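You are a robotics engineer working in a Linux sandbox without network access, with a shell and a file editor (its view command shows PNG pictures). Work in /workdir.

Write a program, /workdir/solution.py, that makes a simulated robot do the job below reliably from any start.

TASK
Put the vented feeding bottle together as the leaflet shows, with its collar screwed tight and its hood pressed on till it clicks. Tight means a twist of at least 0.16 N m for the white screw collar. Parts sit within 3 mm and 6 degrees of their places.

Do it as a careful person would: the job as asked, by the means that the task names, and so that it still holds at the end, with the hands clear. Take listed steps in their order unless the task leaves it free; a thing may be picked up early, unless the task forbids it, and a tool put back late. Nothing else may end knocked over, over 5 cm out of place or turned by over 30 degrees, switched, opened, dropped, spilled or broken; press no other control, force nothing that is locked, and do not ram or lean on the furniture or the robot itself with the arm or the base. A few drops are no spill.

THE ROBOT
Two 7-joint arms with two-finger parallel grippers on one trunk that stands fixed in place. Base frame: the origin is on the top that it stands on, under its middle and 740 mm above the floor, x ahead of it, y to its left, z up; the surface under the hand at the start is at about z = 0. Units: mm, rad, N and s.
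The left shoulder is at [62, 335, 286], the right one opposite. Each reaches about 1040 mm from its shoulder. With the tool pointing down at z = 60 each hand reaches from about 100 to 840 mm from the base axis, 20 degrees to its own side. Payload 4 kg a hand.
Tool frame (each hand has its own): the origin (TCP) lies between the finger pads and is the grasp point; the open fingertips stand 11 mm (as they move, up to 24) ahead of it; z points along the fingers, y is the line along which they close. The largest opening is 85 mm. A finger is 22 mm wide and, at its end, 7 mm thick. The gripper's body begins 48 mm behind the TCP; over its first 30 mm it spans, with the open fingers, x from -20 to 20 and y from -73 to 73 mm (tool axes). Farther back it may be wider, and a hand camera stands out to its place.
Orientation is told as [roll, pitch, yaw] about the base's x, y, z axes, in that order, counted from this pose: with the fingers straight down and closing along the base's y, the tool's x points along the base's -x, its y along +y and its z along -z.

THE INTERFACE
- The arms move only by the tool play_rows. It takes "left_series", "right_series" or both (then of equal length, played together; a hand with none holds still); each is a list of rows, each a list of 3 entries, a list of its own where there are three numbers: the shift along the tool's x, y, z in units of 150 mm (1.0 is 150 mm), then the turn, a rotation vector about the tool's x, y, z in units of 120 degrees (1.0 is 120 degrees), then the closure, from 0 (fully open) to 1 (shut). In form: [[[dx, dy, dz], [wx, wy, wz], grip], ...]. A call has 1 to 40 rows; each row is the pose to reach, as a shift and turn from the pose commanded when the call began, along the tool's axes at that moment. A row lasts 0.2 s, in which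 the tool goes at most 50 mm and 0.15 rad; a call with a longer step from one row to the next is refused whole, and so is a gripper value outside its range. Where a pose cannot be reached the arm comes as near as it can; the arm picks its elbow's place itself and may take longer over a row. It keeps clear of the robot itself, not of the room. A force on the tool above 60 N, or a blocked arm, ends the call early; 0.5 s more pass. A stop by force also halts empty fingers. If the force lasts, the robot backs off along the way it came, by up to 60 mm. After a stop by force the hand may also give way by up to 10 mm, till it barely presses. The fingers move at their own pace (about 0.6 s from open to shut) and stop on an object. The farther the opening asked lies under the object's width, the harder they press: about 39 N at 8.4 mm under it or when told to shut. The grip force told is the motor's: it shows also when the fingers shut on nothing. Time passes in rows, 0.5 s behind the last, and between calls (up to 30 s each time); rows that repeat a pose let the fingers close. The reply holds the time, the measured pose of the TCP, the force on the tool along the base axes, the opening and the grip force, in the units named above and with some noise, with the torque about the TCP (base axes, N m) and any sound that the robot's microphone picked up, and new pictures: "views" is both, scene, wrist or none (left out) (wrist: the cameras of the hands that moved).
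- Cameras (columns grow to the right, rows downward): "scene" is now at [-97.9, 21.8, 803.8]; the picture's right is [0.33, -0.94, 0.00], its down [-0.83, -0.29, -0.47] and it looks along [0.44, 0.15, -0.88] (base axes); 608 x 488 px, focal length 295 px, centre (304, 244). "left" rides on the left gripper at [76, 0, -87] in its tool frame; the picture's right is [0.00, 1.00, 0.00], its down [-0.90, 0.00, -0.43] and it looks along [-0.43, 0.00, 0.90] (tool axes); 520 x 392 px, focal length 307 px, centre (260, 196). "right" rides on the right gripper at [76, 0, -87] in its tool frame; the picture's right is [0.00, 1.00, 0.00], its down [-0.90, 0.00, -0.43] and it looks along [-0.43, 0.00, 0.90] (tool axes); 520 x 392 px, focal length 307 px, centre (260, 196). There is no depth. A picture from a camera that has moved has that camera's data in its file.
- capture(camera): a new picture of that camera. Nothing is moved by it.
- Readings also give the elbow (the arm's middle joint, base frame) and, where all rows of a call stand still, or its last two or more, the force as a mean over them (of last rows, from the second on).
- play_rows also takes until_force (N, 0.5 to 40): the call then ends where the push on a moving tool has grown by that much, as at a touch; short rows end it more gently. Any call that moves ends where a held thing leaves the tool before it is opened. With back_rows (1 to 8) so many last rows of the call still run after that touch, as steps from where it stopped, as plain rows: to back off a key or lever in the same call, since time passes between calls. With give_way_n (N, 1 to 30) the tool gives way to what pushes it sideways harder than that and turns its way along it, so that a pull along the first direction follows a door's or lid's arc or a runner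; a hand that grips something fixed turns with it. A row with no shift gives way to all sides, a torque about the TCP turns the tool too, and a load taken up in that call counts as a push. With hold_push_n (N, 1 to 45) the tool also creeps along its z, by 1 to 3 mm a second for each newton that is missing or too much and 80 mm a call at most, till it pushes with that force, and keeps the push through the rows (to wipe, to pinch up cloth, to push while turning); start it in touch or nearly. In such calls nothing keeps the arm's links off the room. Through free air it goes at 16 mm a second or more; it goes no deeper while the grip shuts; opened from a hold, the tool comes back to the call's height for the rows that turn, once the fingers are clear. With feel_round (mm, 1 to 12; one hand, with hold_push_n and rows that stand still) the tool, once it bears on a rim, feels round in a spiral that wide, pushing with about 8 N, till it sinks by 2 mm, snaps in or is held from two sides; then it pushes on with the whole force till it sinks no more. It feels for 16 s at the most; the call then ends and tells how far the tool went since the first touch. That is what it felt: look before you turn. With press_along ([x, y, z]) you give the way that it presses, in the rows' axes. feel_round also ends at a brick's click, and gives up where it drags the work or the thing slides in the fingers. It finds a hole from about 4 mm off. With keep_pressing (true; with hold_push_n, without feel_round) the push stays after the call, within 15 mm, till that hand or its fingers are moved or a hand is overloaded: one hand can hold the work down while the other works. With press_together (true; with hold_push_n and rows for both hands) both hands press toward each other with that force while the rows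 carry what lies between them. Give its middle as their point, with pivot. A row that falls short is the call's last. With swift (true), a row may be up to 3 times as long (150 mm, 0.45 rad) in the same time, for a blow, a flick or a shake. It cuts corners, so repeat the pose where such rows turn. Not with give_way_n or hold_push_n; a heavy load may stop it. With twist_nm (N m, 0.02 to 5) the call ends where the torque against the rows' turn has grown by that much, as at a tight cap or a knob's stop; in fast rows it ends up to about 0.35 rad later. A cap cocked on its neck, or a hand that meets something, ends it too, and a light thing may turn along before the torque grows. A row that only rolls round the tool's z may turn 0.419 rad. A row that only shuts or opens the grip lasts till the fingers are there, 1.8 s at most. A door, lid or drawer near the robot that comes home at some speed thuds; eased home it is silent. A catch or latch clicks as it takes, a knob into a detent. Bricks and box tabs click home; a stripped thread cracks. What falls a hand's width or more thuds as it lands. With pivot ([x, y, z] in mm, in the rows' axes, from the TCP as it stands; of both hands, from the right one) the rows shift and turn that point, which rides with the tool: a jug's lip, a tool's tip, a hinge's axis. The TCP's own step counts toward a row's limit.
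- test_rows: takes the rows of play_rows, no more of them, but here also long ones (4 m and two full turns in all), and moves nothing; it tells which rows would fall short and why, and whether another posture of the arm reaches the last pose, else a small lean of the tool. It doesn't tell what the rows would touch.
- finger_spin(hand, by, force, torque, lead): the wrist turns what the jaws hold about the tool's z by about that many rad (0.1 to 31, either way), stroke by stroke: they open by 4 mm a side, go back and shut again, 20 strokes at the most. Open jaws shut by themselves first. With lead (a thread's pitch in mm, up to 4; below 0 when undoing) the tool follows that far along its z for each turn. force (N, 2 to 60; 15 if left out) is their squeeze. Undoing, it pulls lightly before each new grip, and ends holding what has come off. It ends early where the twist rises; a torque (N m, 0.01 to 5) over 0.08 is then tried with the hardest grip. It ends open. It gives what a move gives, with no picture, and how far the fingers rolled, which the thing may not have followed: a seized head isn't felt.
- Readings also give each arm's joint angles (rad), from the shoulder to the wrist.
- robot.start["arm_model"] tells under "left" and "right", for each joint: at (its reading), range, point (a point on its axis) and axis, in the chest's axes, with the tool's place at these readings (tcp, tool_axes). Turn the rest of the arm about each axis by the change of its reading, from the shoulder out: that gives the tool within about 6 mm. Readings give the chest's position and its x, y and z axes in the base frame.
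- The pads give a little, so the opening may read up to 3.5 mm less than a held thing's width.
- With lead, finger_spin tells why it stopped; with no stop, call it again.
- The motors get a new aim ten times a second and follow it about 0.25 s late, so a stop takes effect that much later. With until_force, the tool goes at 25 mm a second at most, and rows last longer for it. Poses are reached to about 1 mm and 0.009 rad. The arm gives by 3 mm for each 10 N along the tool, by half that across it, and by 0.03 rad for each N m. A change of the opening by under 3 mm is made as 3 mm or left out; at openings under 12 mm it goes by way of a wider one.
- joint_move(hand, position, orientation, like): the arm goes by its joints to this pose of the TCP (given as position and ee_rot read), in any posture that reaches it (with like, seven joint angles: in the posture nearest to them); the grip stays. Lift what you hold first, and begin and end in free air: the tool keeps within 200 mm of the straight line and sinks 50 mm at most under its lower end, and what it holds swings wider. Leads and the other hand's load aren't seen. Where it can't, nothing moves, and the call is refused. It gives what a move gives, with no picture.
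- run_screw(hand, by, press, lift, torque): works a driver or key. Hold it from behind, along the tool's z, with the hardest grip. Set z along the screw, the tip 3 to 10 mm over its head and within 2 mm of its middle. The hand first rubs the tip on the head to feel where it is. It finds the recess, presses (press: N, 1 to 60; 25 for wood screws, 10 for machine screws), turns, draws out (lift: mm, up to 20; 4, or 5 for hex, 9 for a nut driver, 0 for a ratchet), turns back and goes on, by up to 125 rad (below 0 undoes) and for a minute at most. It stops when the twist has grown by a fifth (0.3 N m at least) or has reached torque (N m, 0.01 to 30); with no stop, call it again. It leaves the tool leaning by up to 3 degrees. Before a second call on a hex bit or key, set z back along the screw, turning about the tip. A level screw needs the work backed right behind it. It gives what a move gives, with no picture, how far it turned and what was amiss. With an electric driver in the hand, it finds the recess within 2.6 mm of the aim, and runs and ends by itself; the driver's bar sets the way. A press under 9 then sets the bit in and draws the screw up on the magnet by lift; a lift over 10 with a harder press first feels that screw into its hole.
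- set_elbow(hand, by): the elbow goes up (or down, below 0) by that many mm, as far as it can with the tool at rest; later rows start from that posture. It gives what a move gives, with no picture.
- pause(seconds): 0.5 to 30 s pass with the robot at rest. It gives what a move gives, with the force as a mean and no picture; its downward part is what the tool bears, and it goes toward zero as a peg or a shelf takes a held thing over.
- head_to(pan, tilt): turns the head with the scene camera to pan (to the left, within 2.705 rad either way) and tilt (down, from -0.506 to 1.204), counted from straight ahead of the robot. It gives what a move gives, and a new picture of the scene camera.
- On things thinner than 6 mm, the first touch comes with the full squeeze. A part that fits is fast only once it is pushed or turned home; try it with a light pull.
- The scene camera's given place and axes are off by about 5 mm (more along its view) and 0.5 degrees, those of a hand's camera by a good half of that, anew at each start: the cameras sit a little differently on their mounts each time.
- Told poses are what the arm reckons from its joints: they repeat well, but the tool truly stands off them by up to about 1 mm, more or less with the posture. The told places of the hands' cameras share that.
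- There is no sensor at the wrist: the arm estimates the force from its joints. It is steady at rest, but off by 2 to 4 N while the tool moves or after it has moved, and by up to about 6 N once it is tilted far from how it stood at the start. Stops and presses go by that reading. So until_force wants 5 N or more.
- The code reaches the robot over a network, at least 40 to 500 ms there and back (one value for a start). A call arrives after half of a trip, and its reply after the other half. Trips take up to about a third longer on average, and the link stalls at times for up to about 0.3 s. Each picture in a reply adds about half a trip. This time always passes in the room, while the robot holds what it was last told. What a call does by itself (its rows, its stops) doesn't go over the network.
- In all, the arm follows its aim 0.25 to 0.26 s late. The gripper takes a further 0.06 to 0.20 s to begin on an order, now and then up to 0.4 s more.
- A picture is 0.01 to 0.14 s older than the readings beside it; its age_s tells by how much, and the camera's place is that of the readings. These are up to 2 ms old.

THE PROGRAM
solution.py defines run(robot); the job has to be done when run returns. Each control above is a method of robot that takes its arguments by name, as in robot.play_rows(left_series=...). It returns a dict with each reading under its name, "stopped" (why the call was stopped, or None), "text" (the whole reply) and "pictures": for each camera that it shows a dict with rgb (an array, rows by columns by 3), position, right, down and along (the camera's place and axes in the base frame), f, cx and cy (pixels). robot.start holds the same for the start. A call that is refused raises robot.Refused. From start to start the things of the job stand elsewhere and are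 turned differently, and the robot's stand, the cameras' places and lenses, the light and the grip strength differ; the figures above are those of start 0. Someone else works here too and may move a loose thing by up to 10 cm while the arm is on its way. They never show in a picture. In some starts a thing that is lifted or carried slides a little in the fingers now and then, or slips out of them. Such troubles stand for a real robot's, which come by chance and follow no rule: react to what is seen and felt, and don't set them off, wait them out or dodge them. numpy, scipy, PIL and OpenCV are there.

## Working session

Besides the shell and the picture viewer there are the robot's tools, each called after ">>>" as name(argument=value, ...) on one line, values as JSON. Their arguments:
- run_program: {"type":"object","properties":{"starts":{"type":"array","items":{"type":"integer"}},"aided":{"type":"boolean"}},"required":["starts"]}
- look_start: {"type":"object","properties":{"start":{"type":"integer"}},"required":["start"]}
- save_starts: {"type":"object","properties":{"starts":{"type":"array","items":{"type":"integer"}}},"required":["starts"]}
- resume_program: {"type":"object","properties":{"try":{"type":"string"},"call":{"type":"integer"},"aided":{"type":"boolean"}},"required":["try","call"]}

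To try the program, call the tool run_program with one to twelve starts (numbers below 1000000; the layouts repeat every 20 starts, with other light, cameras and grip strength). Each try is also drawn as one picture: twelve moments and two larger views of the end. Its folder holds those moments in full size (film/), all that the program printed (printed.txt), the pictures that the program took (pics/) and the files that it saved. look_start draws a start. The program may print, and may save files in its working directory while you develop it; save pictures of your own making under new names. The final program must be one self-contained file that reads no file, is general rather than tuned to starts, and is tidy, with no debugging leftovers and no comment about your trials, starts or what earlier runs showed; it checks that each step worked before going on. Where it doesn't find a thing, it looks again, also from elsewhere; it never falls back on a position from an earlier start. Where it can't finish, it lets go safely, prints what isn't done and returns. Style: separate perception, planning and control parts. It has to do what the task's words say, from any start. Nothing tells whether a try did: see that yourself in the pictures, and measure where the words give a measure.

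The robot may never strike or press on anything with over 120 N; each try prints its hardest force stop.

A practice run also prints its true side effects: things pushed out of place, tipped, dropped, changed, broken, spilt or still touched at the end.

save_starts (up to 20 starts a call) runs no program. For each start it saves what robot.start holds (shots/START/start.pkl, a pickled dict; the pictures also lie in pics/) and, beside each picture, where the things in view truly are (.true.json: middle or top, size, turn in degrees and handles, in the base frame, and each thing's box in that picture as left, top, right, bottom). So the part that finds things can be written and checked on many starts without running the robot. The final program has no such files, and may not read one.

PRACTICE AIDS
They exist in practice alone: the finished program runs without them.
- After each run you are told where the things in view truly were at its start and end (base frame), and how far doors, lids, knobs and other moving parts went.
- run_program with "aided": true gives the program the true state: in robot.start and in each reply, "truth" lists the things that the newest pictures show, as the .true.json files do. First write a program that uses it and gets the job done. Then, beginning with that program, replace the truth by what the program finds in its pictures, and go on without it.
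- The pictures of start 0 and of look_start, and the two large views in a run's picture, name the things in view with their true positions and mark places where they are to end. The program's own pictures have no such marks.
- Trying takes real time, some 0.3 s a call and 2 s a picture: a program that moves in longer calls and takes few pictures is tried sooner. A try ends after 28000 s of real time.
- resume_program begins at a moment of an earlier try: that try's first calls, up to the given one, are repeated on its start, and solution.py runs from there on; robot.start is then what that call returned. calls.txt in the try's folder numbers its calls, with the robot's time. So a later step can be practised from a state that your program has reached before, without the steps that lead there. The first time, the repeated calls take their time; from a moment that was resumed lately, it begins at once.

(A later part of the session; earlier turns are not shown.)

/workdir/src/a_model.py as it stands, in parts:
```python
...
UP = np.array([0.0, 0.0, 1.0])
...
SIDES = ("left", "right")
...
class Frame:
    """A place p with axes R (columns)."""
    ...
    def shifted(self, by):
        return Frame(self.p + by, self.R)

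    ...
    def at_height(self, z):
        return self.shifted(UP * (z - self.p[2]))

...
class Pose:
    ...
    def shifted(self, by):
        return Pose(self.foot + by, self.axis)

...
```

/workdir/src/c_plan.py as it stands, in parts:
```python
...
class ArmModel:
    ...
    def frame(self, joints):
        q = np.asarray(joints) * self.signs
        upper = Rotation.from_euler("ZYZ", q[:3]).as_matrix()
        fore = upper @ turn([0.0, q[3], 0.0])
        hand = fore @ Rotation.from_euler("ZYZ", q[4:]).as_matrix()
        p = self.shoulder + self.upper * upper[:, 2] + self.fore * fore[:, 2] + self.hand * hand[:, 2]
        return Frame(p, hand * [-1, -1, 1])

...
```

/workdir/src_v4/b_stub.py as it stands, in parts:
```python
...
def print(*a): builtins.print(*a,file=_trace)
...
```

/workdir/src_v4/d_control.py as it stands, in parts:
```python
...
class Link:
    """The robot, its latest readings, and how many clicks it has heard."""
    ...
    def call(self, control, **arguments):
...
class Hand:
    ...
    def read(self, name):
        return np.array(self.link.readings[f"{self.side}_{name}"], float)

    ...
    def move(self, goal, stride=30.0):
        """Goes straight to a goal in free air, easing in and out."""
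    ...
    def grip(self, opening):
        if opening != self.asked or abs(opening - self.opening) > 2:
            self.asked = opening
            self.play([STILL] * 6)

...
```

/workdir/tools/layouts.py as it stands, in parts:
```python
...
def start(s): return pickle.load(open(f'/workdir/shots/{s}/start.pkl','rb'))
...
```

```bash
cd /workdir && sed -n 278,385p src/b_see.py; cat src/e_spy.py; ls runs | tail -30
```

```text
    @property
    def pose(self):
        return self.poses[0]


def level_freedoms(reach):
    return [Freedom(np.eye(3)[k], reach, reach) for k in (0, 1)]


def turning_freedoms(pose):
    """How a loose part's axis may be off: a lying one can point anywhere, any may be propped up a little."""
    if pose.lies:
        return [Freedom(UP, 0.25, 0.3, turns=True), Freedom(unit(np.cross(UP, pose.axis)), 0.15, turns=True)]
    return [Freedom(np.eye(3)[k], 0.08, turns=True) for k in (0, 1)]


def fit(views, members, freedoms, others=(), squash=1.0):
    """Moves the members [(part, pose)] as one thing to where the views show them best."""
    parts, poses = zip(*members)
    pivot = poses[0].at(parts[0].tips)
    pixel = min(np.linalg.norm(view.camera.p - pivot) / view.focal for view in views)
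    scales = np.array([pixel / 25 if f.turns else pixel for f in freedoms])
    spreads = np.array([f.spread for f in freedoms])
    twists = np.array([np.roll(np.r_[f.direction, 0, 0, 0], 3 * f.turns) for f in freedoms])
    amounts, moved, spacing = np.zeros(len(freedoms)), list(poses), max(1.2, 2.5 * pixel)
    for blur in (2.5, 1.2, 0.0):
        hiding = [(part, pose) for part, pose in zip(parts, moved) if part is not BOTTLE]
        outlines = [Outline(view, part, pose, [h for h in hiding if h[0] is not part] + list(others), spacing, squash)
                    for view in views for part, pose in zip(parts, moved)]
        sights = sum(outline.share for outline in outlines) / len(parts)
        outlines = [outline for outline in outlines if len(outline.points)]
        count = sum(len(outline.points) for outline in outlines)
        if count < 12:
            return Fit(list(poses), 0.0, sights)
        centre = pivot + (amounts @ twists)[:3]
        flows = [twists[:, None, :3] + np.cross(twists[:, None, 3:], o.points - centre) for o in outlines]

        def score(steps):
            return sum(o.total(o.points + np.tensordot(steps * scales, flow, 1), blur)
                       for o, flow in zip(outlines, flows)) / count

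        def cost(steps):
            return 0.03 * np.log1p((((amounts + steps * scales) / spreads) ** 2).sum(axis=-1)) - score(steps)

        steps = np.zeros(len(freedoms))
        if blur > 2:
            counts = [int(f.reach / scale / 2.5) for f, scale in zip(freedoms, scales)]
            grid = np.stack(np.meshgrid(*[2.5 * np.arange(-n, n + 1) for n in counts]), -1).reshape(-1, len(counts))
            steps = grid[np.argmin(np.concatenate([cost(chunk) for chunk in np.array_split(grid, len(grid) // 500 + 1)]))]
        simplex = steps + np.vstack([np.zeros(len(steps)), np.eye(len(steps)) * (0.6 + blur / 2)])
        steps = minimize(cost, steps, method="Nelder-Mead", options=dict(initial_simplex=simplex, xatol=0.04, fatol=1e-3)).x
        best = float(score(steps))
        amounts = amounts + steps * scales
        twist = amounts @ twists
        swing = turn(twist[3:])
        moved = [Pose(pivot + twist[:3] + swing @ (pose.foot - pivot), swing @ pose.axis) for pose in poses]
    colours = np.concatenate([o.colours() for o in outlines if o.part is parts[0] and o.part in TINTS] + [np.zeros(1)])
    return Fit(moved, best, sights, count * spacing, parts[0] not in TINTS or colours.mean() > 0.2)


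def grid_over(low, high, step):
    xs, ys = (np.arange(a, b + step / 2, step) for a, b in zip(low, high))
    return np.array([[x, y, 0.0] for x in xs for y in ys])


def apart(places, distance, count):
    """The first few of those places that keep a distance from each other."""
    chosen = []
    for place in places:
        if len(chosen) < count and all(np.linalg.norm(place - other) > distance for other in chosen):
            chosen.append(place)
    return chosen


def search(views, members, area, others=(), count=4):
    """The best fits of the members [(part, pose)], given about the origin, anywhere in the area."""
    tile, part = 66.0, members[0][0]
    shifts = grid_over([-30, -30], [30, 30], 6.0)
    peaks = []
    for centre in grid_over(area[0], area[1], tile):
        middle = centre + members[0][1].at(part.height * 0.8)
        seeing = [view for view in views if view.shows(middle + 25 * np.vstack([np.eye(3), -np.eye(3)])).any()]
        if part in TINTS and not any(view.tint_near(part, middle, tile) for view in seeing):
            continue
        totals, points = np.zeros(len(shifts)), 0
        for view in seeing:
            blur = min(2.5 * 2 ** round(np.log2(max(0.4 * 4 * view.focal / np.linalg.norm(middle - view.camera.p), 1))), 10)
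            for member, pose in members:
                outline = Outline(view, member, Pose(pose.foot + centre, pose.axis), spacing=7.0)
                if len(outline.points):
                    totals += outline.total(outline.points + shifts[:, None], blur)
                    points += len(outline.points)
        peaks.append((totals.max() / (points + 40), centre + shifts[totals.argmax()]))
    places = apart([place for _, place in sorted(peaks, key=lambda peak: -peak[0])], 20.0, count)
    return [fit(views, [(member, pose.shifted(place)) for member, pose in members], level_freedoms(10.0), others)
            for place in places]


def search_loose(views, part, area, others):
    """Fits of a part in every way that it may have come to rest, at the likeliest places of the area."""
    rough = [found for pose in resting_poses(part, 30 if part is TUBE else 60) for found in search(views, [(part, pose)], area, others)]
    places = [found.pose.at(part.tips) * [1, 1, 0] for found in sorted(rough, key=lambda found: -found.weight) if found.coloured]
    fits = [fit(views, [(part, pose.shifted(place))], level_freedoms(10.0) + [Freedom(UP, 3.0)] + turning_freedoms(pose), others)
            for rank, place in enumerate(apart(places, 35.0, 3)) for pose in resting_poses(part, 40, propped=rank < 2)]
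    return [found for found in rough + fits if is_borne(part, found.pose)]




# ---------------------------------------------------------------- development spy
import pickle, builtins, traceback, sys, time
np.set_printoptions(precision=1, suppress=True, linewidth=190)
_trace = open('trace.txt', 'w', buffering=1)
_KEY = {"bottle": "bottle", "vent tube": "tube", "vent plug": "plug", "teat": "teat", "screw collar": "collar", "hood": "hood"}
_T, _LOG, _J, _N = {}, [], [], [0]
def _say(*a): builtins.print('%3d' % _N[0], *a, file=_trace)
def print(*a): builtins.print(_N[0], *a); _say('!!', *a)
def _true(part):
    t = _T.get(_KEY[part.name])
    return None if t is None else np.array(t["centre"]) - UP * (0.5 if part.height % 2 else 0)
def _err(part, pose):
    t = _true(part)
    return '' if t is None or not pose else 'err %s tilt %.1f/%s' % (pose.at(part.height / 2) - t, np.degrees(pose.tilt), _T[_KEY[part.name]]['tilt'])
def _wrap(cls, name, after):
    f = getattr(cls, name)
    def g(self, *a, **k):
        r = f(self, *a, **k); after(self, r, *a, **k); return r
    setattr(cls, name, g)
def _called(link, reply, control, **k):
    _N[0] += 1
    link.now = {t["name"].split()[-1]: t for t in reply.get("truth", [])}; _T.update(link.now)
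    for l in reply["text"].splitlines():
        if 'heard' in l or control == 'finger_spin' and ('rolled' in l or 'strokes' in l or 'stopped' in l) or 'reach' in l: _say('   ', control, l[:150])
_wrap(Link, 'call', _called)
def _looked(hand, view):
    import copy
    _LOG.append(dict(tag=[f.name for f in traceback.extract_stack()[-5:-2]], n=_N[0], part=None, picture=view.picture, side=view.side, opening=view.opening,
                     now=hand.link.now, T=dict(_T), p=view.frame.p, R=view.frame.R, mount=_J[0].eyes.cameras[view.side].mount.copy(), fitted=len(_J[0].world.fitted)))
_wrap(Hand, 'look', _looked)
_fit, _last = fit, []
def fit(*a, **k):
    r = _fit(*a, **k); _last[:] = [r]; return r
def _sc(): return '%.2f/%.1f%s' % (_last[0].score, _last[0].sights, '' if _last[0].coloured else ' NOCOL') if _last else ''
_wrap(Eyes, 'survey', lambda e, r, v: _say('survey', r, *[p.name[-4:] + _err(p, q)[3:].split('tilt')[0] for p, q in e.world.places.items() if p is not STAND]))
def _outs(e, r, thing, fits):
    _last[:] = [r] if r else []
    fits = sorted([f for f in fits if f.coloured and e.world.has_room(thing, f.pose)], key=lambda f: -f.weight)
    if not r or len(fits) > 1 and r.weight < 1.3 * fits[1].weight and (thing is not BOTTLE or np.linalg.norm(fits[1].pose.foot - r.pose.foot) > 20):
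        _say('  rivals', thing.name, *['%s/%.0f %.2f %.0f' % (f.pose.at(thing.tips)[:2].round(), np.degrees(f.pose.tilt), f.weight, f.length) for f in fits[:5]])
_wrap(Eyes, 'outstanding', _outs)
_wrap(Eyes, 'locate', lambda e, r, thing, *a: _say('locate', thing.name, r, _sc(), _err(*e.world.members(thing)[0]) if thing in e.world.places else ''))
_wrap(Planner, 'righting', lambda p, r, part, sh: _say('righting', part.name, r and (r[0].side, r[0].frame.p, r[0].frame.R[:, 2], r[1].p, r[1].R[:, 2])))
_wrap(Planner, 'turning_over', lambda p, r, part, sh: _say('turning_over', part.name, r and (r[0].side, r[0].frame.R[:, 2], r[1].p, r[1].R[:, 0], r[2].merit, r[3].p)))
_wrap(Eyes, 'measure', lambda e, r, thing, v: _say('measure', v.side[0], thing.name, r, _sc(), _err(*e.world.members(thing)[0]), e.cameras[v.side].mount[:3], 'misfit %+.1f' % _mis(e.cameras[v.side])))
_m = {}
def _mis(c):
    d = c.misfit - _m.get(id(c), 0); _m[id(c)] = c.misfit; return d
_wrap(Hand, 'take_hold', lambda h, r, part: None if r else _say('take_hold failed', h.opening, h.read('finger_force')))
_wrap(Eyes, 'has_moved', lambda e, r, v: _say('has_moved', r, _sc()))
_wrap(Eyes, 'take_up', lambda e, r, part, v: _say('take_up', part.name, _sc(), v.opening, _J[0].working.read('finger_force'), r and r.pose.at(part.tips), r and r.bias))
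_fh = []
_wrap(Eyes, 'fit_held', lambda e, r, part, v, pose, tilting=False: _fh.append(r and np.r_[r.at(part.tips) - pose.at(part.tips), np.degrees(r.axis - pose.axis)[0]]))
_wrap(Eyes, 'follow', lambda e, r, load, v: _say('follow', load.part.name, r, _sc(), *_fh[-2:], _err(load.part, load.pose.carried_by(v.frame)), v.opening, _J[0].working.read('finger_force')))
_wrap(Eyes, 'inspect', lambda e, r, part, v: _say('inspect', part.name, _sc(), r and r.at(part.tips) - e.world.seat_of(part).at(part.tips), _err(part, r)))
def _felt(hand, r, goal, force=TOUCH):
    w = _J[0].world
    _say('  feel', force, r, 'z %.1f' % hand.frame.p[2], 'seat %s' % (hand.load.pose.carried_by(hand.frame).foot - w.seat_of(hand.load.part).foot) if hand.load else 'goal %s' % (hand.frame.p - goal.p))
_wrap(Hand, 'feel', _felt)
_wrap(Job, '__init__', lambda j, r, robot: _J.append(j))
_run = run
def run(robot):
    try:
        _run(robot)
    finally:
        _say('end t', _J[0].link.readings['t'])
        pickle.dump(_LOG, open("log.pkl", "wb"))
033_start44
033_start45
033_start46
033_start47
033_start48
033_start49
034_start42
034_start47
035_start47
036_start4
037_start50
037_start51
037_start52
037_start53
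037_start54
037_start55
037_start56
037_start57
037_start58
037_start59
037_start65
037_start85
038_start50
039_start50
040_start47
041_start54
042_start50
043_start50
044_start50
045_start54
```

```bash
cd /workdir && grep -H "take_up teat\|take_hold failed\|inspect teat" runs/0[23]*/trace.txt | cut -c1-170 | tail -120
```

```text
runs/027_start19/trace.txt:118 inspect teat 0.90/1.0 [1.5 0.3 2.4] err [ 0.  -1.1 -1.1] tilt 0.4/1
runs/027_start21/trace.txt: 95 take_up teat 0.76/0.8 31.7 4.6 [-0.  -0.3 22.7] [ 0.  -0.  -0.2]
runs/027_start21/trace.txt:109 inspect teat 0.90/1.0 [ 0.9  0.4 -0.2] err [-0.4  0.5  0.3] tilt 0.8/0
runs/027_start22/trace.txt:101 take_up teat 0.69/0.8 31.3 5.0 [ 0.   0.1 22.1] [ 0.4  0.  -0.2]
runs/027_start22/trace.txt:116 inspect teat 0.84/1.0 [-0.1  0.6  3. ] err [-0.1  0.7 -1.5] tilt 0.8/0
runs/027_start23/trace.txt:103 take_up teat 0.71/0.8 30.8 4.5 [-0.4  0.1 22.9] [ 0.2  0.  -0.5]
runs/027_start23/trace.txt:118 inspect teat 0.86/1.0 [0.1 0.3 2.9] err [ 0.4 -0.7  1.4] tilt 2.7/4
runs/027_start27/trace.txt: 90 take_hold failed 31.9 18.7
runs/027_start27/trace.txt:110 take_up teat 0.75/0.8 29.3 7.7 [-0.7  0.1 23.1] [-0.5 -0.   0.3]
runs/027_start27/trace.txt:124 inspect teat 0.84/1.0 [-0.  -0.5 -0.4] err [-0.8  0.3  0.1] tilt 0.8/0
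runs/027_start28/trace.txt:101 take_up teat 0.67/0.8 33.6 10.9 [-0.2  0.5 23.3] [-1.3  0.   2.1]
runs/027_start28/trace.txt:115 inspect teat 0.80/1.0 [-0.2  1.   4.1] err [-0.8 -0.2 -1.4] tilt 0.4/0
runs/027_start28/trace.txt:117 inspect teat 0.77/2.0 [0.1 0.7 4.2] err [-0.7 -0.5 -1.3] tilt 0.2/0
runs/027_start28/trace.txt:118 inspect teat 0.75/1.0 [ 0.1 -0.2  2.2] err [-0.9 -0.7 -3.3] tilt 0.8/0
runs/027_start28/trace.txt:131 take_up teat 0.64/0.8 35.6 26.6 [-0.2  0.2 22.8] [ 1.3  0.  -1.4]
runs/027_start29/trace.txt:116 take_up teat 0.79/0.8 31.6 3.5 [ 0.3  0.1 22.9] [-0.5 -0.   0.7]
runs/027_start29/trace.txt:131 inspect teat 0.87/1.0 [ 0.2 -0.5 -0.8] err [-0.1  0.2 -0.3] tilt 0.3/0
runs/027_start32/trace.txt:101 take_up teat 0.74/0.9 31.7 4.6 [ 1.6 -0.  24.1] [-0.4 -0.   0.7]
runs/027_start32/trace.txt:116 inspect teat 0.82/1.0 [ 0.  -0.8  2.4] err [ 0.1 -0.1 -0.2] tilt 6.7/7
runs/027_start32/trace.txt:118 inspect teat 0.72/2.0 [-0.3 -0.2  1.2] err [-1.1  1.9 -1.3] tilt 0.7/7
runs/027_start36/trace.txt: 97 take_up teat 0.78/0.8 31.6 4.0 [ 0.4 -0.6 23.3] [-0.  -0.   0.1]
runs/027_start36/trace.txt:112 inspect teat 0.94/1.0 [ 0.7 -0.4 -0.3] err [ 0.5 -0.2  0.2] tilt 0.4/0
runs/027_start37/trace.txt:116 take_up teat 0.78/0.8 31.5 4.6 [ 0.1  0.5 23.1] [ 0.   0.  -0.3]
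runs/027_start37/trace.txt:131 inspect teat 0.87/1.0 [-0.2 -0.2  0.4] err [0.2 0.9 0.9] tilt 0.5/0
runs/027_start38/trace.txt:104 take_up teat 0.70/0.8 31.6 4.0 [-0.6 -0.3 23. ] [ 0.5 -0.  -1.4]
runs/027_start38/trace.txt:119 inspect teat 0.89/1.0 [ 0.3  0.4 -0.2] err [-0.9  0.2 -0.7] tilt 1.0/2
runs/030_start20/trace.txt: 90 take_up teat 0.66/0.8 31.6 4.9 [-0.7 -0.2 23.1] [-0.3 -0.   0.4]
runs/030_start20/trace.txt:105 inspect teat 0.86/1.0 [ 0.  -0.  -0.5] err [-0.7 -0.4  0. ] tilt 0.7/0
runs/030_start24/trace.txt: 95 take_up teat 0.78/0.8 31.4 7.1 [ 0.3 -0.4 23.3] [-0.1 -0.   0.6]
runs/030_start24/trace.txt:110 inspect teat 0.84/1.0 [-0.7  1.8 -0.8] err [-0.1  0.9 -0.3] tilt 0.2/0
runs/030_start25/trace.txt: 91 take_up teat 0.71/0.8 31.3 4.3 [ 1.4 -0.2 23.9] [-0.2  0.  -0.5]
runs/030_start25/trace.txt:106 inspect teat 0.86/1.0 [0.2 0.3 1.5] err [-0.9  1.2 -0.1] tilt 4.7/6
runs/030_start26/trace.txt:105 take_up teat 0.72/0.8 31.7 5.9 [ 1.2  0.1 23.8] [-0.2 -0.   0.9]
runs/030_start26/trace.txt:120 inspect teat 0.84/1.0 [ 0.2 -0.   0. ] err [-0.7  1.3 -0.5] tilt 2.1/4
runs/030_start28/trace.txt:214 take_up teat 0.75/0.8 30.8 4.9 [-0.1  0.4 22.8] [ 0.3  0.  -0. ]
runs/030_start28/trace.txt:229 inspect teat 0.85/1.0 [ 0.4 -0.4 -1.1] err [-0.5 -0.2 -0.6] tilt 0.4/0
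runs/030_start30/trace.txt:142 take_up teat 0.78/0.8 31.7 4.6 [-0.   0.2 23.2] [ 0.1 -0.   0.1]
runs/030_start30/trace.txt:157 inspect teat 0.83/1.0 [-0.5  0.1 -0.8] err [-0.1 -0.4 -0.3] tilt 0.6/0
runs/030_start31/trace.txt:101 take_up teat 0.73/0.8 29.6 5.8 [-0.2 -0.3 23.3] [ 0.9  0.  -1.4]
runs/030_start31/trace.txt:116 inspect teat 0.84/1.0 [0.4 0.1 1.4] err [-0.3  0.2 -0.1] tilt 0.1/0
runs/030_start33/trace.txt:101 take_up teat 0.76/0.8 31.3 6.8 [ 0.7  0.4 23. ] [-0.  -0.   0.1]
runs/030_start33/trace.txt:116 inspect teat 0.93/1.0 [ 0.8  1.3 -0.1] err [-0.2 -0.2  0.4] tilt 0.9/0
runs/031_start0/trace.txt:118 take_up teat 0.73/0.8 31.7 4.3 [ 0.2 -0.2 24. ] [-0.8 -0.   1.2]
runs/031_start0/trace.txt:178 take_up teat 0.69/0.8 31.7 3.1 [ 0.   0.1 22.7] [ 2.1  0.  -2.5]
runs/031_start0/trace.txt:255 take_up teat 0.70/0.8 31.7 4.7 [-0.4  0.3 24.5] [-0.7  0.   1.4]
runs/031_start0/trace.txt:270 inspect teat 0.89/1.0 [-0.1 -1.1 -1. ] err [ 0.7 -0.3 -0.5] tilt 0.8/0
runs/031_start1/trace.txt:113 take_up teat 0.75/0.8 31.5 4.1 [-0.2  0.3 22.8] [-0.   0.  -0.3]
runs/031_start1/trace.txt:229 take_up teat 0.71/0.8 31.2 3.9 [-0.4 -0.2 24. ] [ 0.5 -0.  -0.3]
runs/031_start1/trace.txt:244 inspect teat 0.87/1.0 [0.2 0.6 0.9] err [ 0.4 -1.1  1.4] tilt 0.5/0
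runs/031_start2/trace.txt:100 take_hold failed 32.0 42.9
runs/031_start2/trace.txt:158 take_hold failed 31.6 43.0
runs/031_start2/trace.txt:313 take_up teat 0.71/0.8 31.2 3.6 [ 0.9 -0.8 22.4] [ 1.2 -0.  -1.9]
runs/031_start2/trace.txt:348 take_up teat 0.72/0.8 31.6 4.3 [ 0.1 -0.2 22.1] [ 0.3  0.  -0.4]
runs/031_start2/trace.txt:363 inspect teat 0.92/1.0 [ 0.7 -0.5 -0.6] err [ 0.2 -0.  -0.1] tilt 0.7/0
runs/031_start3/trace.txt:114 take_up teat 0.69/0.8 31.2 3.4 [-0.1 -0.1 23.2] [ 0.3  0.  -0.9]
runs/031_start3/trace.txt:132 take_up teat 0.74/0.8 31.2 4.2 [-0.7 -0.1 22.7] [ 0.5 -0.  -0.8]
runs/031_start3/trace.txt:147 inspect teat 0.92/1.0 [ 0.  -0.   0.3] err [0.2 0.3 0.8] tilt 0.4/0
runs/031_start4/trace.txt:264 take_up teat 0.77/0.8 28.9 8.2 [ 0.5  0.3 23. ] [ 0.  -0.   0.2]
runs/031_start4/trace.txt:392 take_up teat 0.78/0.9 30.0 5.3 [ 1.8 -0.  24. ] [-0.9 -0.   1. ]
runs/031_start4/trace.txt:409 inspect teat 0.83/1.0 [-0.5 -0.2 -0.3] err [-1.   0.1  0.2] tilt 0.3/0
runs/032_start0/trace.txt:117 take_up teat 0.71/0.8 31.7 4.3 [ 0.   0.2 22.8] [-0.7  0.   0.9]
runs/032_start0/trace.txt:135 take_up teat 0.70/0.8 31.4 4.7 [ 0.2  0.3 23.8] [-0.2  0.   0.1]
runs/032_start0/trace.txt:150 inspect teat 0.87/1.0 [-0.3  0.1 -0.3] err [ 0.3 -0.2  0.2] tilt 0.5/0
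runs/032_start2/trace.txt:161 take_up teat 0.75/0.8 31.6 4.1 [ 0.1  0.1 22.7] [ 0.5  0.  -0.7]
runs/032_start2/trace.txt:180 take_up teat 0.76/0.8 31.2 4.0 [ 0.1  0.  23.1] [ 0.7  0.  -0.9]
runs/032_start2/trace.txt:195 inspect teat 0.87/1.0 [ 0.6  0.2 -1.1] err [-0.   0.6 -0.6] tilt 0.8/0
runs/032_start3/trace.txt:120 take_up teat 0.67/0.8 31.2 3.3 [-0.4  0.2 23.3] [ 0.4  0.  -1. ]
runs/032_start3/trace.txt:142 take_up teat 0.71/0.8 31.2 3.7 [ 0.6  0.4 23.6] [-1.7 -0.  -1.6]
runs/032_start3/trace.txt:156 inspect teat 0.92/1.0 [ 1.1  0.  -0.3] err [ 0.4 -0.2  0.2] tilt 0.7/0
runs/032_start4/trace.txt: 97 take_hold failed 25.9 0.3
runs/032_start4/trace.txt:121 take_hold failed 25.7 1.5
runs/032_start4/trace.txt:251 take_up teat 0.69/0.8 31.3 4.0 [ 1.6 -0.6 23.4] [ 0.3 -0.   0.2]
runs/032_start4/trace.txt:268 take_up teat 0.66/0.8 30.8 4.0 [ 0.8  0.2 24.3] [ 0.5  0.  -0.6]
runs/032_start4/trace.txt:283 inspect teat 0.84/1.0 [ 0.3  0.1 -0.7] err [ 0.6  0.2 -0.2] tilt 0.8/0
runs/032_start6/trace.txt: 86 take_hold failed 23.3 2.0
runs/032_start6/trace.txt:182 take_up teat 0.73/0.8 31.4 3.6 [ 1.1  0.2 23.8] [-0.4  0.   0.5]
runs/032_start7/trace.txt:112 take_up teat 0.65/0.8 31.5 3.8 [ 0.2 -0.1 23.5] [ 1.3 -0.  -2.1]
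runs/032_start7/trace.txt:159 take_up teat 0.71/0.8 31.9 4.7 [ 0.1 -0.3 22.8] [-0.1 -0.   0.2]
runs/032_start7/trace.txt:174 inspect teat 0.83/1.0 [-0.   0.2 -0.4] err [ 0.1 -0.7  0.1] tilt 0.5/0
runs/034_start42/trace.txt:100 take_up teat 0.74/0.8 31.2 3.7 [ 0.5 -0.5 23. ] [ 0.3 -0.  -0.6]
runs/034_start42/trace.txt:115 inspect teat 0.91/1.0 [-0.1  0.1  0. ] err [-0.4  0.8 -1.5] tilt 0.7/0
runs/034_start47/trace.txt: 92 take_up teat 0.66/0.8 31.1 4.6 [-0.3  0.8 23.2] [ 1.7  0.  -1.7]
runs/034_start47/trace.txt:107 inspect teat 0.88/1.0 [-1.  -0.3  0.3] err [-0.4 -0.7  0.8] tilt 0.8/0
runs/037_start50/trace.txt:103 take_up teat 0.39/0.8 32.8 13.1 [ 0.4 -0.9 23.1] [-2.5 -0.   2.5]
runs/037_start50/trace.txt:118 inspect teat 0.71/1.0 [ 5.8 -2.9  6.5] err [-7.8  1.4  2. ] tilt 1.4/23
runs/037_start50/trace.txt:120 inspect teat 0.58/2.0 [ 6.1 -2.9  7. ] err [-7.3  1.5  2.5] tilt 1.2/23
runs/037_start50/trace.txt:121 inspect teat 0.57/1.0 [-0.7  0.3  0.9] err [-6.3  1.  -3.6] tilt 0.4/23
runs/037_start50/trace.txt:136 take_up teat 0.59/0.8 31.0 7.6 [ 0.2 -0.3 23.8] [ 1.4 -0.   1.2]
runs/037_start50/trace.txt:141 inspect teat 0.71/1.0 [ 0.5 -1.9  5.3] err [-4.3  2.1  0.7] tilt 8.0/21
runs/037_start50/trace.txt:154 take_up teat 0.72/0.8 33.5 12.4 [-0.4 -0.1 23.9] [ 0.2  0.  -0.9]
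runs/037_start50/trace.txt:175 inspect teat 0.61/5.5 [-0.1  0.1  0. ] err [-7.7  1.9 -4.5] tilt 0.2/18
runs/037_start50/trace.txt:187 take_up teat 0.71/0.8 35.6 32.4 [ 1.5  0.8 24.8] [ 1.9  0.  -1.1]
runs/037_start50/trace.txt:202 inspect teat 0.88/1.0 [-1.1 -0.3 -0.7] err [ 1.3 -1.7 -0.2] tilt 0.2/0
runs/037_start51/trace.txt:117 take_up teat 0.48/0.8 30.4 5.1 [ 0.3  0.3 23.7] [ 2.5 -0.  -2.5]
runs/037_start51/trace.txt:150 inspect teat 0.88/1.0 [0.9 0.1 6.5] err [ 1.2 -0.   7. ] tilt 2.0/0
runs/037_start51/trace.txt:152 inspect teat 0.86/2.0 [ 1.1 -0.   6.3] err [1.6 0.5 6.8] tilt 1.5/0
runs/037_start52/trace.txt:104 take_up teat 0.74/0.8 31.7 3.3 [ 1.  -0.4 23.7] [ 0.  -0.   0.1]
runs/037_start52/trace.txt:120 inspect teat 0.86/1.0 [-0.3  0.7  0.5] err [-0.4  0.6 -0. ] tilt 2.8/4
runs/037_start53/trace.txt:101 take_up teat 0.66/0.8 31.3 4.9 [-0.2  0.5 23.3] [-0.5 -0.   1.1]
runs/037_start53/trace.txt:116 inspect teat 0.84/1.0 [ 0.1  0.1 -0.9] err [ 0.7  1.1 -0.4] tilt 0.7/0
runs/037_start54/trace.txt:101 take_up teat 0.36/0.7 33.2 10.4 [ 0.1  3.4 22.4] [-2.5  0.   2.5]
runs/037_start54/trace.txt:116 inspect teat 0.61/1.0 [6.  0.  6.6] err [-2.7 -2.8  1.8] tilt 10.3/19
runs/037_start54/trace.txt:118 inspect teat 0.63/2.0 [4.9 0.7 3.1] err [-4.  -1.6 -1.6] tilt 8.8/19
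runs/037_start54/trace.txt:119 inspect teat 0.69/1.0 [ 0.7 -2.1  6.1] err [-7.4 -0.9  1.6] tilt 2.2/19
runs/037_start54/trace.txt:134 take_up teat 0.74/0.9 35.6 25.7 [-2.8  0.2 25.3] [ 1.7  0.  -1.4]
runs/037_start54/trace.txt:149 inspect teat 0.91/1.0 [ 0.6  0.5 -1.9] err [-1.1  0.2 -1.4] tilt 0.7/0
runs/037_start55/trace.txt: 90 take_up teat 0.79/0.8 31.5 4.8 [ 0.2  0.4 23.7] [ 0.5  0.  -0.6]
runs/037_start55/trace.txt:106 inspect teat 0.85/1.0 [ 1.  -0.5  0.2] err [ 1.3 -0.7 -0.3] tilt 0.2/1
runs/037_start56/trace.txt:100 take_up teat 0.69/0.8 31.6 5.2 [-0.2 -0.6 23.2] [ 0.  -0.   0.3]
runs/037_start56/trace.txt:115 inspect teat 0.86/1.0 [ 0.4 -0.2 -0.5] err [ 0.6  0.6 -0. ] tilt 0.7/0
runs/037_start57/trace.txt:104 take_up teat 0.61/0.8 31.7 6.4 [-1.2 -0.3 27.8] [ 1.9 -0.  -0.4]
runs/037_start57/trace.txt:119 inspect teat 0.90/1.0 [ 0.4 -0.8  0. ] err [1.8 0.3 0.5] tilt 0.6/0
runs/037_start58/trace.txt:104 take_up teat 0.67/0.8 30.8 4.4 [-0.  -0.4 23.2] [ 0.2 -0.  -0.2]
runs/037_start58/trace.txt:120 inspect teat 0.91/1.0 [ 0.3 -0.4 -0.8] err [ 0.2  0.1 -0.3] tilt 0.5/1
runs/037_start59/trace.txt: 92 take_up teat 0.72/0.8 31.3 3.4 [ 0.2 -0.3 22.7] [ 0.7 -0.  -0.9]
runs/037_start59/trace.txt:108 inspect teat 0.89/1.0 [-0.5 -0.6 -0.2] err [ 0.1 -1.3  0.3] tilt 0.2/0
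runs/037_start65/trace.txt:161 take_up teat 0.78/0.8 31.5 4.4 [ 1.2 -0.3 24. ] [ 0.3  0.  -0.5]
runs/037_start65/trace.txt:176 inspect teat 0.89/1.0 [ 0.3 -0.4 -0.4] err [0.2 0.2 0.1] tilt 0.4/1
runs/037_start85/trace.txt: 91 take_up teat 0.75/0.8 31.2 4.7 [ 1.5  0.2 23.9] [ 0.6 -0.  -0.6]
runs/037_start85/trace.txt:106 inspect teat 0.88/1.0 [-0.2  0.4 -0.7] err [-0.6 -0.2 -0.2] tilt 0.5/1
```

```bash
cd /workdir && ls -t tmp | head -20; ls runs/045_start54; tail -40 runs/045_start54/printed.txt; sed -n 1,200p runs/045_start54/calls.txt | tail -5
```

```text
exp_teat.py
a.png
solution_run033.py
b.png
p4.py
p1_after.txt
p1_before.txt
j1.py
p3.py
v5.py
cases1.pkl
cases0.pkl
v4.py
v3.py
v2.py
v1.py
ed4.py
p1.py
ed3.py
s5.py
calls.txt
film
film.png
pics
printed.txt
solution.py
31.4+4.2 33.7/1.3 33.7/1.3 29.9/5.2 29.9/4.5 [0. 1. 4.] 0 tray 0 
32.5+4.4 33.7/1.6 33.7/1.9 30.8/3.9 30.8/3.7 [1. 0. 4.] 0 tray 2 
31.8+5.0 33.7/2.4 33.7/2.1 30.8/4.8 30.8/4.5 [0. 1. 4.] 0 tray 0 
32.2+4.5 32.8/2.5 32.8/2.5 30.8/4.6 30.8/4.7 [0. 0. 3.] 0 tray 0 
31.8+4.9 32.8/2.3 32.8/1.5 30.4/5.3 30.4/5.7 [0. 0. 4.] 0 tray 0 
31.5+5.1 33.7/2.2 33.7/1.2 30.8/3.8 30.8/4.6 [0. 1. 4.] 0 tray 0 
32.6+3.8 34.3/1.2 34.1/2.9 31.2/11.0 33.2/12.7 [0. 0. 0.] 0 tray 0 
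32.4+5.7 34.8/3.0 33.7/1.4 31.2/5.2 30.8/5.6 [1. 0. 0.] 1 tray 0 LEFT
31.4+5.6 32.8/2.1 32.8/2.3 30.8/3.9 30.8/4.5 [ 0. -1.  4.] 0 tray 0 
32.2+4.5 32.8/1.6 32.8/1.6 30.8/3.9 30.8/3.6 [0. 0. 4.] 0 tray 0 
32.1+5.4 32.8/1.9 32.8/1.9 30.8/4.3 30.8/3.9 [1. 0. 4.] 0 tray 0 
32.3+5.3 32.8/2.5 32.8/1.9 30.8/3.7 30.8/3.9 [0. 2. 4.] 0 tray 1 
31.5+5.8 34.8/4.9 34.3/2.7 30.4/4.9 30.4/4.4 [1. 0. 0.] 0 tray 0 LEFT
31.8+5.1 33.7/2.3 33.7/1.3 31.7/6.9 30.8/4.0 [0. 0. 0.] 0 tray 0 
32.5+4.8 32.8/2.2 32.8/2.4 30.8/4.0 30.8/3.9 [0. 1. 4.] 0 tray 0 
32.9+4.7 32.8/2.3 32.8/2.0 29.9/4.6 29.9/4.4 [0. 0. 4.] 0 tray 1 
32.1+5.1 33.7/2.0 33.7/1.6 31.7/7.0 31.2/3.7 [0. 0. 0.] 0 tray 0 
32.8+4.2 33.7/2.0 33.2/1.4 30.4/4.4 30.4/4.1 [0. 0. 3.] 0 tray 0 
33.2+4.9 34.1/1.7 33.7/1.2 29.9/5.3 29.9/4.9 [0. 1. 4.] 0 tray 0 
31.5+5.4 33.7/1.9 33.7/2.3 30.8/4.5 30.8/4.1 [1. 0. 5.] 0 tray 1 
31.6+4.9 33.7/2.4 33.7/1.2 30.8/3.7 30.8/4.4 [0. 1. 4.] 0 tray 1 
31.2+5.9 42.5/0.1 34.1/2.1 30.4/4.8 30.4/5.2 [1. 0. 4.] 0 tray 1 
196 356.4 s play_rows
197 357.5 s play_rows
198 359.4 s play_rows
199 360.6 s pause
200 360.8 s capture
```

```bash
cd /workdir && cat tmp/exp_teat.py; diff <(cat src/a_model.py src/b_see.py src/c_plan.py src/d_control.py) runs/045_start54/solution.py | head -90; sed -n 84,104p runs/037_start54/calls.txt; tools/tr.sh 37_54 85 120 150
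```

```text
def run(robot):
    np.set_printoptions(precision=0, suppress=True)
    link = Link(robot)
    class A: side=min(SIDES, key=lambda s: robot.start[s+"_position"][2])
    h = Hand(link, A)
    def look():
        T = link.call("capture", camera=A.side)["truth"]
        return [[t for t in T if k in t["name"]][0] for k in ("latex", "teat parts")]
    f0 = h.frame; t, tray = look(); c0 = np.array(t["centre"])
    rng = np.random.default_rng(1)
    h.asked = 53
    for rep in range(REPS):
        for name, op, lifts in PROFILES:
            c = np.array(t["centre"]); p = np.array(tray["centre"])
            if t["tilt"] > 5 or np.linalg.norm(c - c0) > 45: print("lost", t); return
            g = Frame(f0.p + (c - c0) * [1,1,0] + [*rng.normal(0,.4,2), 0], f0.R).at_height(31.75)
            h.move(g)
            zz = h.frame.p[2]; h.asked = op
            up = h.frame.R.T @ UP
            st = h.play([(up * l, np.zeros(3)) for l in lifts])
            out=[(round(h.opening,1), float(h.read("finger_force")))]
            for k in range(2):
                link.call("pause", seconds=0.5); out.append((round(h.opening,1), float(h.read("finger_force"))))
            t1, tray1 = look(); z1 = h.frame.p[2]
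            h.asked = 53; h.play([STILL]*3); t, tray = look()
            print(name, '%.1f+%.1f' % (zz, z1 - zz), *['%.1f/%.0f' % o for o in out], np.array(t1["centre"]) - c, t1["tilt"], 'tray %.0f' % np.linalg.norm(np.array(tray["centre"]) - p), st or '')
1895a1896,1922
> 
> def run(robot):
>     np.set_printoptions(precision=0, suppress=True)
>     link = Link(robot)
>     class A: side=min(SIDES, key=lambda s: robot.start[s+"_position"][2])
>     h = Hand(link, A)
>     def look():
>         T = link.call("capture", camera=A.side)["truth"]
>         return [[t for t in T if k in t["name"]][0] for k in ("latex", "teat parts")]
>     f0 = h.frame; t, tray = look(); c0 = np.array(t["centre"])
>     rng = np.random.default_rng(1)
>     h.asked = 53
>     for rep in range(22):
>         c = np.array(t["centre"]); p = np.array(tray["centre"])
>         if t["tilt"] > 5 or np.linalg.norm(c - c0) > 45: print("lost", t); return
>         g = Frame(f0.p + (c - c0) * [1,1,0] + [*rng.normal(0,.4,2), 0], f0.R).at_height(31.75 + rng.uniform(-1, 1))
>         h.move(g)
>         zz = h.frame.p[2]; out = []
>         def note(): out.append('%.1f/%.1f' % (h.opening, h.read("finger_force")))
>         h.grip(33.2); note()
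>         up = h.frame.R.T @ UP
>         st = h.play([(up * l, np.zeros(3)) for l in (2, 5, 5)]); note()
>         h.grip(30); note()
>         link.call("pause", seconds=0.5); note()
>         t1, tray1 = look(); z1 = h.frame.p[2]
>         h.asked = 53; h.play([STILL]*3); t, tray = look()
>         print('%.1f+%.1f' % (zz, z1 - zz), *out, np.array(t1["centre"]) - c, t1["tilt"], 'tray %.0f' % np.linalg.norm(np.array(tray["centre"]) - p), 'LEFT' if st else '')
84 205.7 s joint_move
85 208.0 s play_rows
86 208.2 s capture
87 211.8 s play_rows
88 212.0 s capture
89 217.9 s play_rows
90 218.1 s capture
91 221.6 s play_rows
92 223.3 s play_rows
93 223.5 s capture
94 225.1 s play_rows
95 226.2 s play_rows
96 229.9 s play_rows
97 230.1 s capture
98 232.5 s play_rows
99 233.7 s pause
100 234.9 s pause
101 235.2 s capture
102 238.2 s play_rows
103 241.4 s play_rows
104 241.6 s capture
 86 measure l teat True 0.79/1.0 err [-1.2 4.3 -0. ] tilt 0.0/0 mf +0.9
 88 measure l teat True 0.82/1.0 err [ 0. 0.6 -0. ] tilt 0.0/0 mf +1.8
 90 measure l teat True 0.82/1.0 err [-0.2 0.3 -0. ] tilt 0.0/0 mf +0.6
 93 measure l teat True 0.81/1.0 err [ 0.1 0.1 -0.1] tilt 0.0/0 mf +2.5
 97 measure l teat True 0.81/1.0 err [ 0.1 0.1 -0.1] tilt 0.0/0 mf +4.5
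101 take_up teat 0.36/0.7 33.2 10.4 [ 0.1 3.4 22.4] [-2.5 0. 2.5]
104 follow teat True 0.47/0.8 [-8.2 3.4 3.9 0. ] [-7.2 0.2 7.7 -6.9] err [ -3.6 5.1 -11.9] tilt 6.9/10 33.2 10.2
107 follow teat True 0.46/0.8 [-0.5 -0. 0.5 -0.2] [-0.5 -0. 0.6 -0. ] err [ -4.1 5.6 -11.6] tilt 0.1/13 33.2 9.8
110 feel 6.0 True z 169.5 seat [ 0.4 -0.4 -0. ]
112 feel 6.0 True z 167.4 goal [ 0.6 -0.3 5.9]
116 inspect teat 0.61/1.0 [6. 0. 6.6] err [-2.7 -2.8 1.8] tilt 10.3/19
118 inspect teat 0.63/2.0 [4.9 0.7 3.1] err [-4. -1.6 -1.6] tilt 8.8/19
118 !! the teat doesn't sit right.
119 rivals teat [206. 109.]/142 0.33 101 [209. 107.]/150 0.31 112 [209. 106.]/155 0.30 90 [206. 105.]/159 0.27 63 [202. 113.]/124 0.27 127
119 locate teat False 0.96/0.5 
119 inspect teat 0.69/1.0 [ 0.7 -2.1 6.1] err [-7.4 -0.9 1.6] tilt 2.2/19
```

```bash
cd /workdir && cat > tmp/exp_nip.py <<'EOF'

def run(robot):
    np.set_printoptions(precision=1, suppress=True)
    link = Link(robot)
    class A: side=min(SIDES, key=lambda s: robot.start[s+"_position"][2])
    h = Hand(link, A)
    def look():
        T = link.call("capture", camera=A.side)["truth"]
        return [[t for t in T if k in t["name"]][0] for k in ("latex", "teat parts")]
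    f0 = h.frame; t, tray = look(); c0 = np.array(t["centre"])
    rng = np.random.default_rng(1)
    h.asked = 53
    h.move(f0.at_height(57))
    h.grip(28)
    for rep in range(18):
        c = np.array(t["centre"]); p = np.array(tray["centre"])
        if t["tilt"] > 5 or np.linalg.norm(c - c0) > 45: print("lost", t); return
        ask = (4.0, 6.0, 8.0)[rep % 3]
        g = Frame(f0.p + (c - c0) * [1,1,0] + [*rng.normal(0,.6,2), 0], f0.R).at_height(57.5 + rng.uniform(-1, 1))
        h.move(g)
        zz = h.frame.p[2]; out = []
        def note(): out.append('%.1f/%.1f' % (h.opening, h.read("finger_force")))
        h.grip(ask); note()
        link.call("pause", seconds=0.5); note()
        t0, _ = look()
        h.move(g.shifted(UP * 25)); note()
        t1, tray1 = look(); z1 = h.frame.p[2]
        h.move(g.shifted(UP * 0.5))
        h.grip(28); t, tray = look()
        print(ask, '%.1f+%.1f' % (zz, z1 - zz), *out, np.array(t0["centre"]) - c, t0["tilt"], np.array(t1["centre"]) - c, t1["tilt"], 'tray %.0f' % np.linalg.norm(np.array(tray["centre"]) - p))
EOF
cat src/a_model.py src/b_see.py src/c_plan.py src/d_control.py tmp/exp_nip.py > solution.py
```

```text
(no output)
```

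>>> resume_program(try="037_start54", call=97, aided=true)

```text
start 54: the program ran to its end; ended at 422 s after 165 calls; force stops 0; side effects: none; picture: runs/046_start54/film.png
truly, at the start (base frame, mm): wide-neck feeding bottle middle [213.0, 72.0, 63.0], turned -96.0 degrees; blue vent tube middle [314.0, 244.0, 65.0], turned -88.0 degrees; green vent plug middle [302.0, 173.0, 13.0], turned -88.0 degrees; yellow latex teat middle [230.0, -49.0, 25.0], turned -92.0 degrees; white screw collar middle [261.0, -118.0, 21.0], turned -92.0 degrees; blue teat hood middle [226.0, -185.0, 25.0], turned -92.0 degrees; feeding bottle leaflet middle [532.0, -35.0, 133.0], turned -79.0 degrees; vent parts tray middle [305.0, 209.0, 32.0], turned -88.0 degrees; teat parts tray middle [243.0, -117.0, 7.0], turned -92.0 degrees
truly, at the end (base frame, mm): wide-neck feeding bottle middle [212.0, 71.0, 63.0], turned -96.0 degrees; blue vent tube middle [211.0, 71.0, 73.0], turned -89.0 degrees; green vent plug middle [211.0, 71.0, 136.0], turned -87.0 degrees; yellow latex teat middle [236.0, -43.0, 25.0], turned -88.0 degrees; white screw collar middle [262.0, -117.0, 21.0], turned -92.0 degrees; blue teat hood middle [226.0, -184.0, 25.0], turned -92.0 degrees; teat parts tray middle [244.0, -116.0, 7.0], turned -92.0 degrees; vent parts tray middle [305.0, 209.0, 32.0], turned -88.0 degrees; feeding bottle leaflet middle [532.0, -35.0, 133.0], turned -79.0 degrees
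4.0 57.0+24.8 8.8/17.3 8.8/17.8 8.8/17.6 [0. 0. 0.] 0 [ 1.  1. 25.] 0 tray 0
6.0 57.0+25.8 8.8/15.9 8.8/16.2 8.8/16.2 [0. 0. 0.] 0 [ 0.  1. 25.] 0 tray 0
8.0 57.9+24.0 9.2/11.7 9.2/12.6 9.2/12.4 [0. 0. 1.] 0 [-1.  1. 25.] 1 tray 0
4.0 58.2+24.4 8.4/22.1 8.4/22.2 8.4/21.9 [0. 0. 0.] 0 [ 0.  1. 24.] 0 tray 0
6.0 57.2+24.8 9.2/14.2 9.2/13.9 9.2/14.7 [0. 0. 0.] 0 [ 1.  0. 24.] 0 tray 0
8.0 57.3+25.3 9.9/6.0 9.9/7.3 9.9/6.7 [0. 0. 0.] 0 [ 0.  0. 25.] 1 tray 0
4.0 58.7+24.2 8.8/20.8 8.8/20.8 8.8/20.4 [0. 0. 0.] 0 [ 0.  0. 24.] 1 tray 1
6.0 58.7+24.6 8.8/17.3 8.8/17.1 8.8/16.8 [0. 0. 0.] 0 [ 0.  1. 24.] 0 tray 0
8.0 57.2+25.7 9.2/12.4 9.2/12.6 9.2/11.2 [-1. -1.  0.] 0 [-1.  0. 25.] 0 tray 1
4.0 58.9+24.7 8.8/20.4 8.8/20.7 8.8/20.7 [1. 0. 0.] 1 [ 1.  0. 24.] 1 tray 1
6.0 57.6+24.8 9.2/13.8 9.2/14.0 9.2/14.4 [1. 1. 0.] 0 [ 2.  1. 25.] 1 tray 1
8.0 57.9+25.9 9.9/6.7 9.9/6.6 9.9/6.6 [1. 0. 0.] 0 [ 1.  1. 26.] 0 tray 0
4.0 57.5+25.1 8.4/21.4 8.4/20.4 8.4/20.6 [1. 0. 0.] 0 [ 1.  0. 25.] 0 tray 0
6.0 57.7+26.3 8.8/17.0 8.8/17.3 8.8/17.3 [0. 0. 0.] 0 [ 0.  0. 26.] 0 tray 0
8.0 58.6+24.3 9.2/12.7 9.2/12.6 9.2/12.3 [0. 0. 0.] 0 [-1.  1. 24.] 1 tray 0
4.0 58.4+24.7 8.8/21.3 8.8/21.7 8.8/21.0 [0. 0. 0.] 0 [ 0.  1. 24.] 0 tray 0
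6.0 57.3+25.9 8.8/16.3 8.8/17.0 8.8/17.1 [0. 0. 0.] 0 [ 0.  1. 26.] 0 tray 0
8.0 57.5+26.3 9.2/11.9 9.2/12.7 9.2/12.2 [0. 0. 0.] 0 [ 1.  0. 26.] 0 tray 0
```

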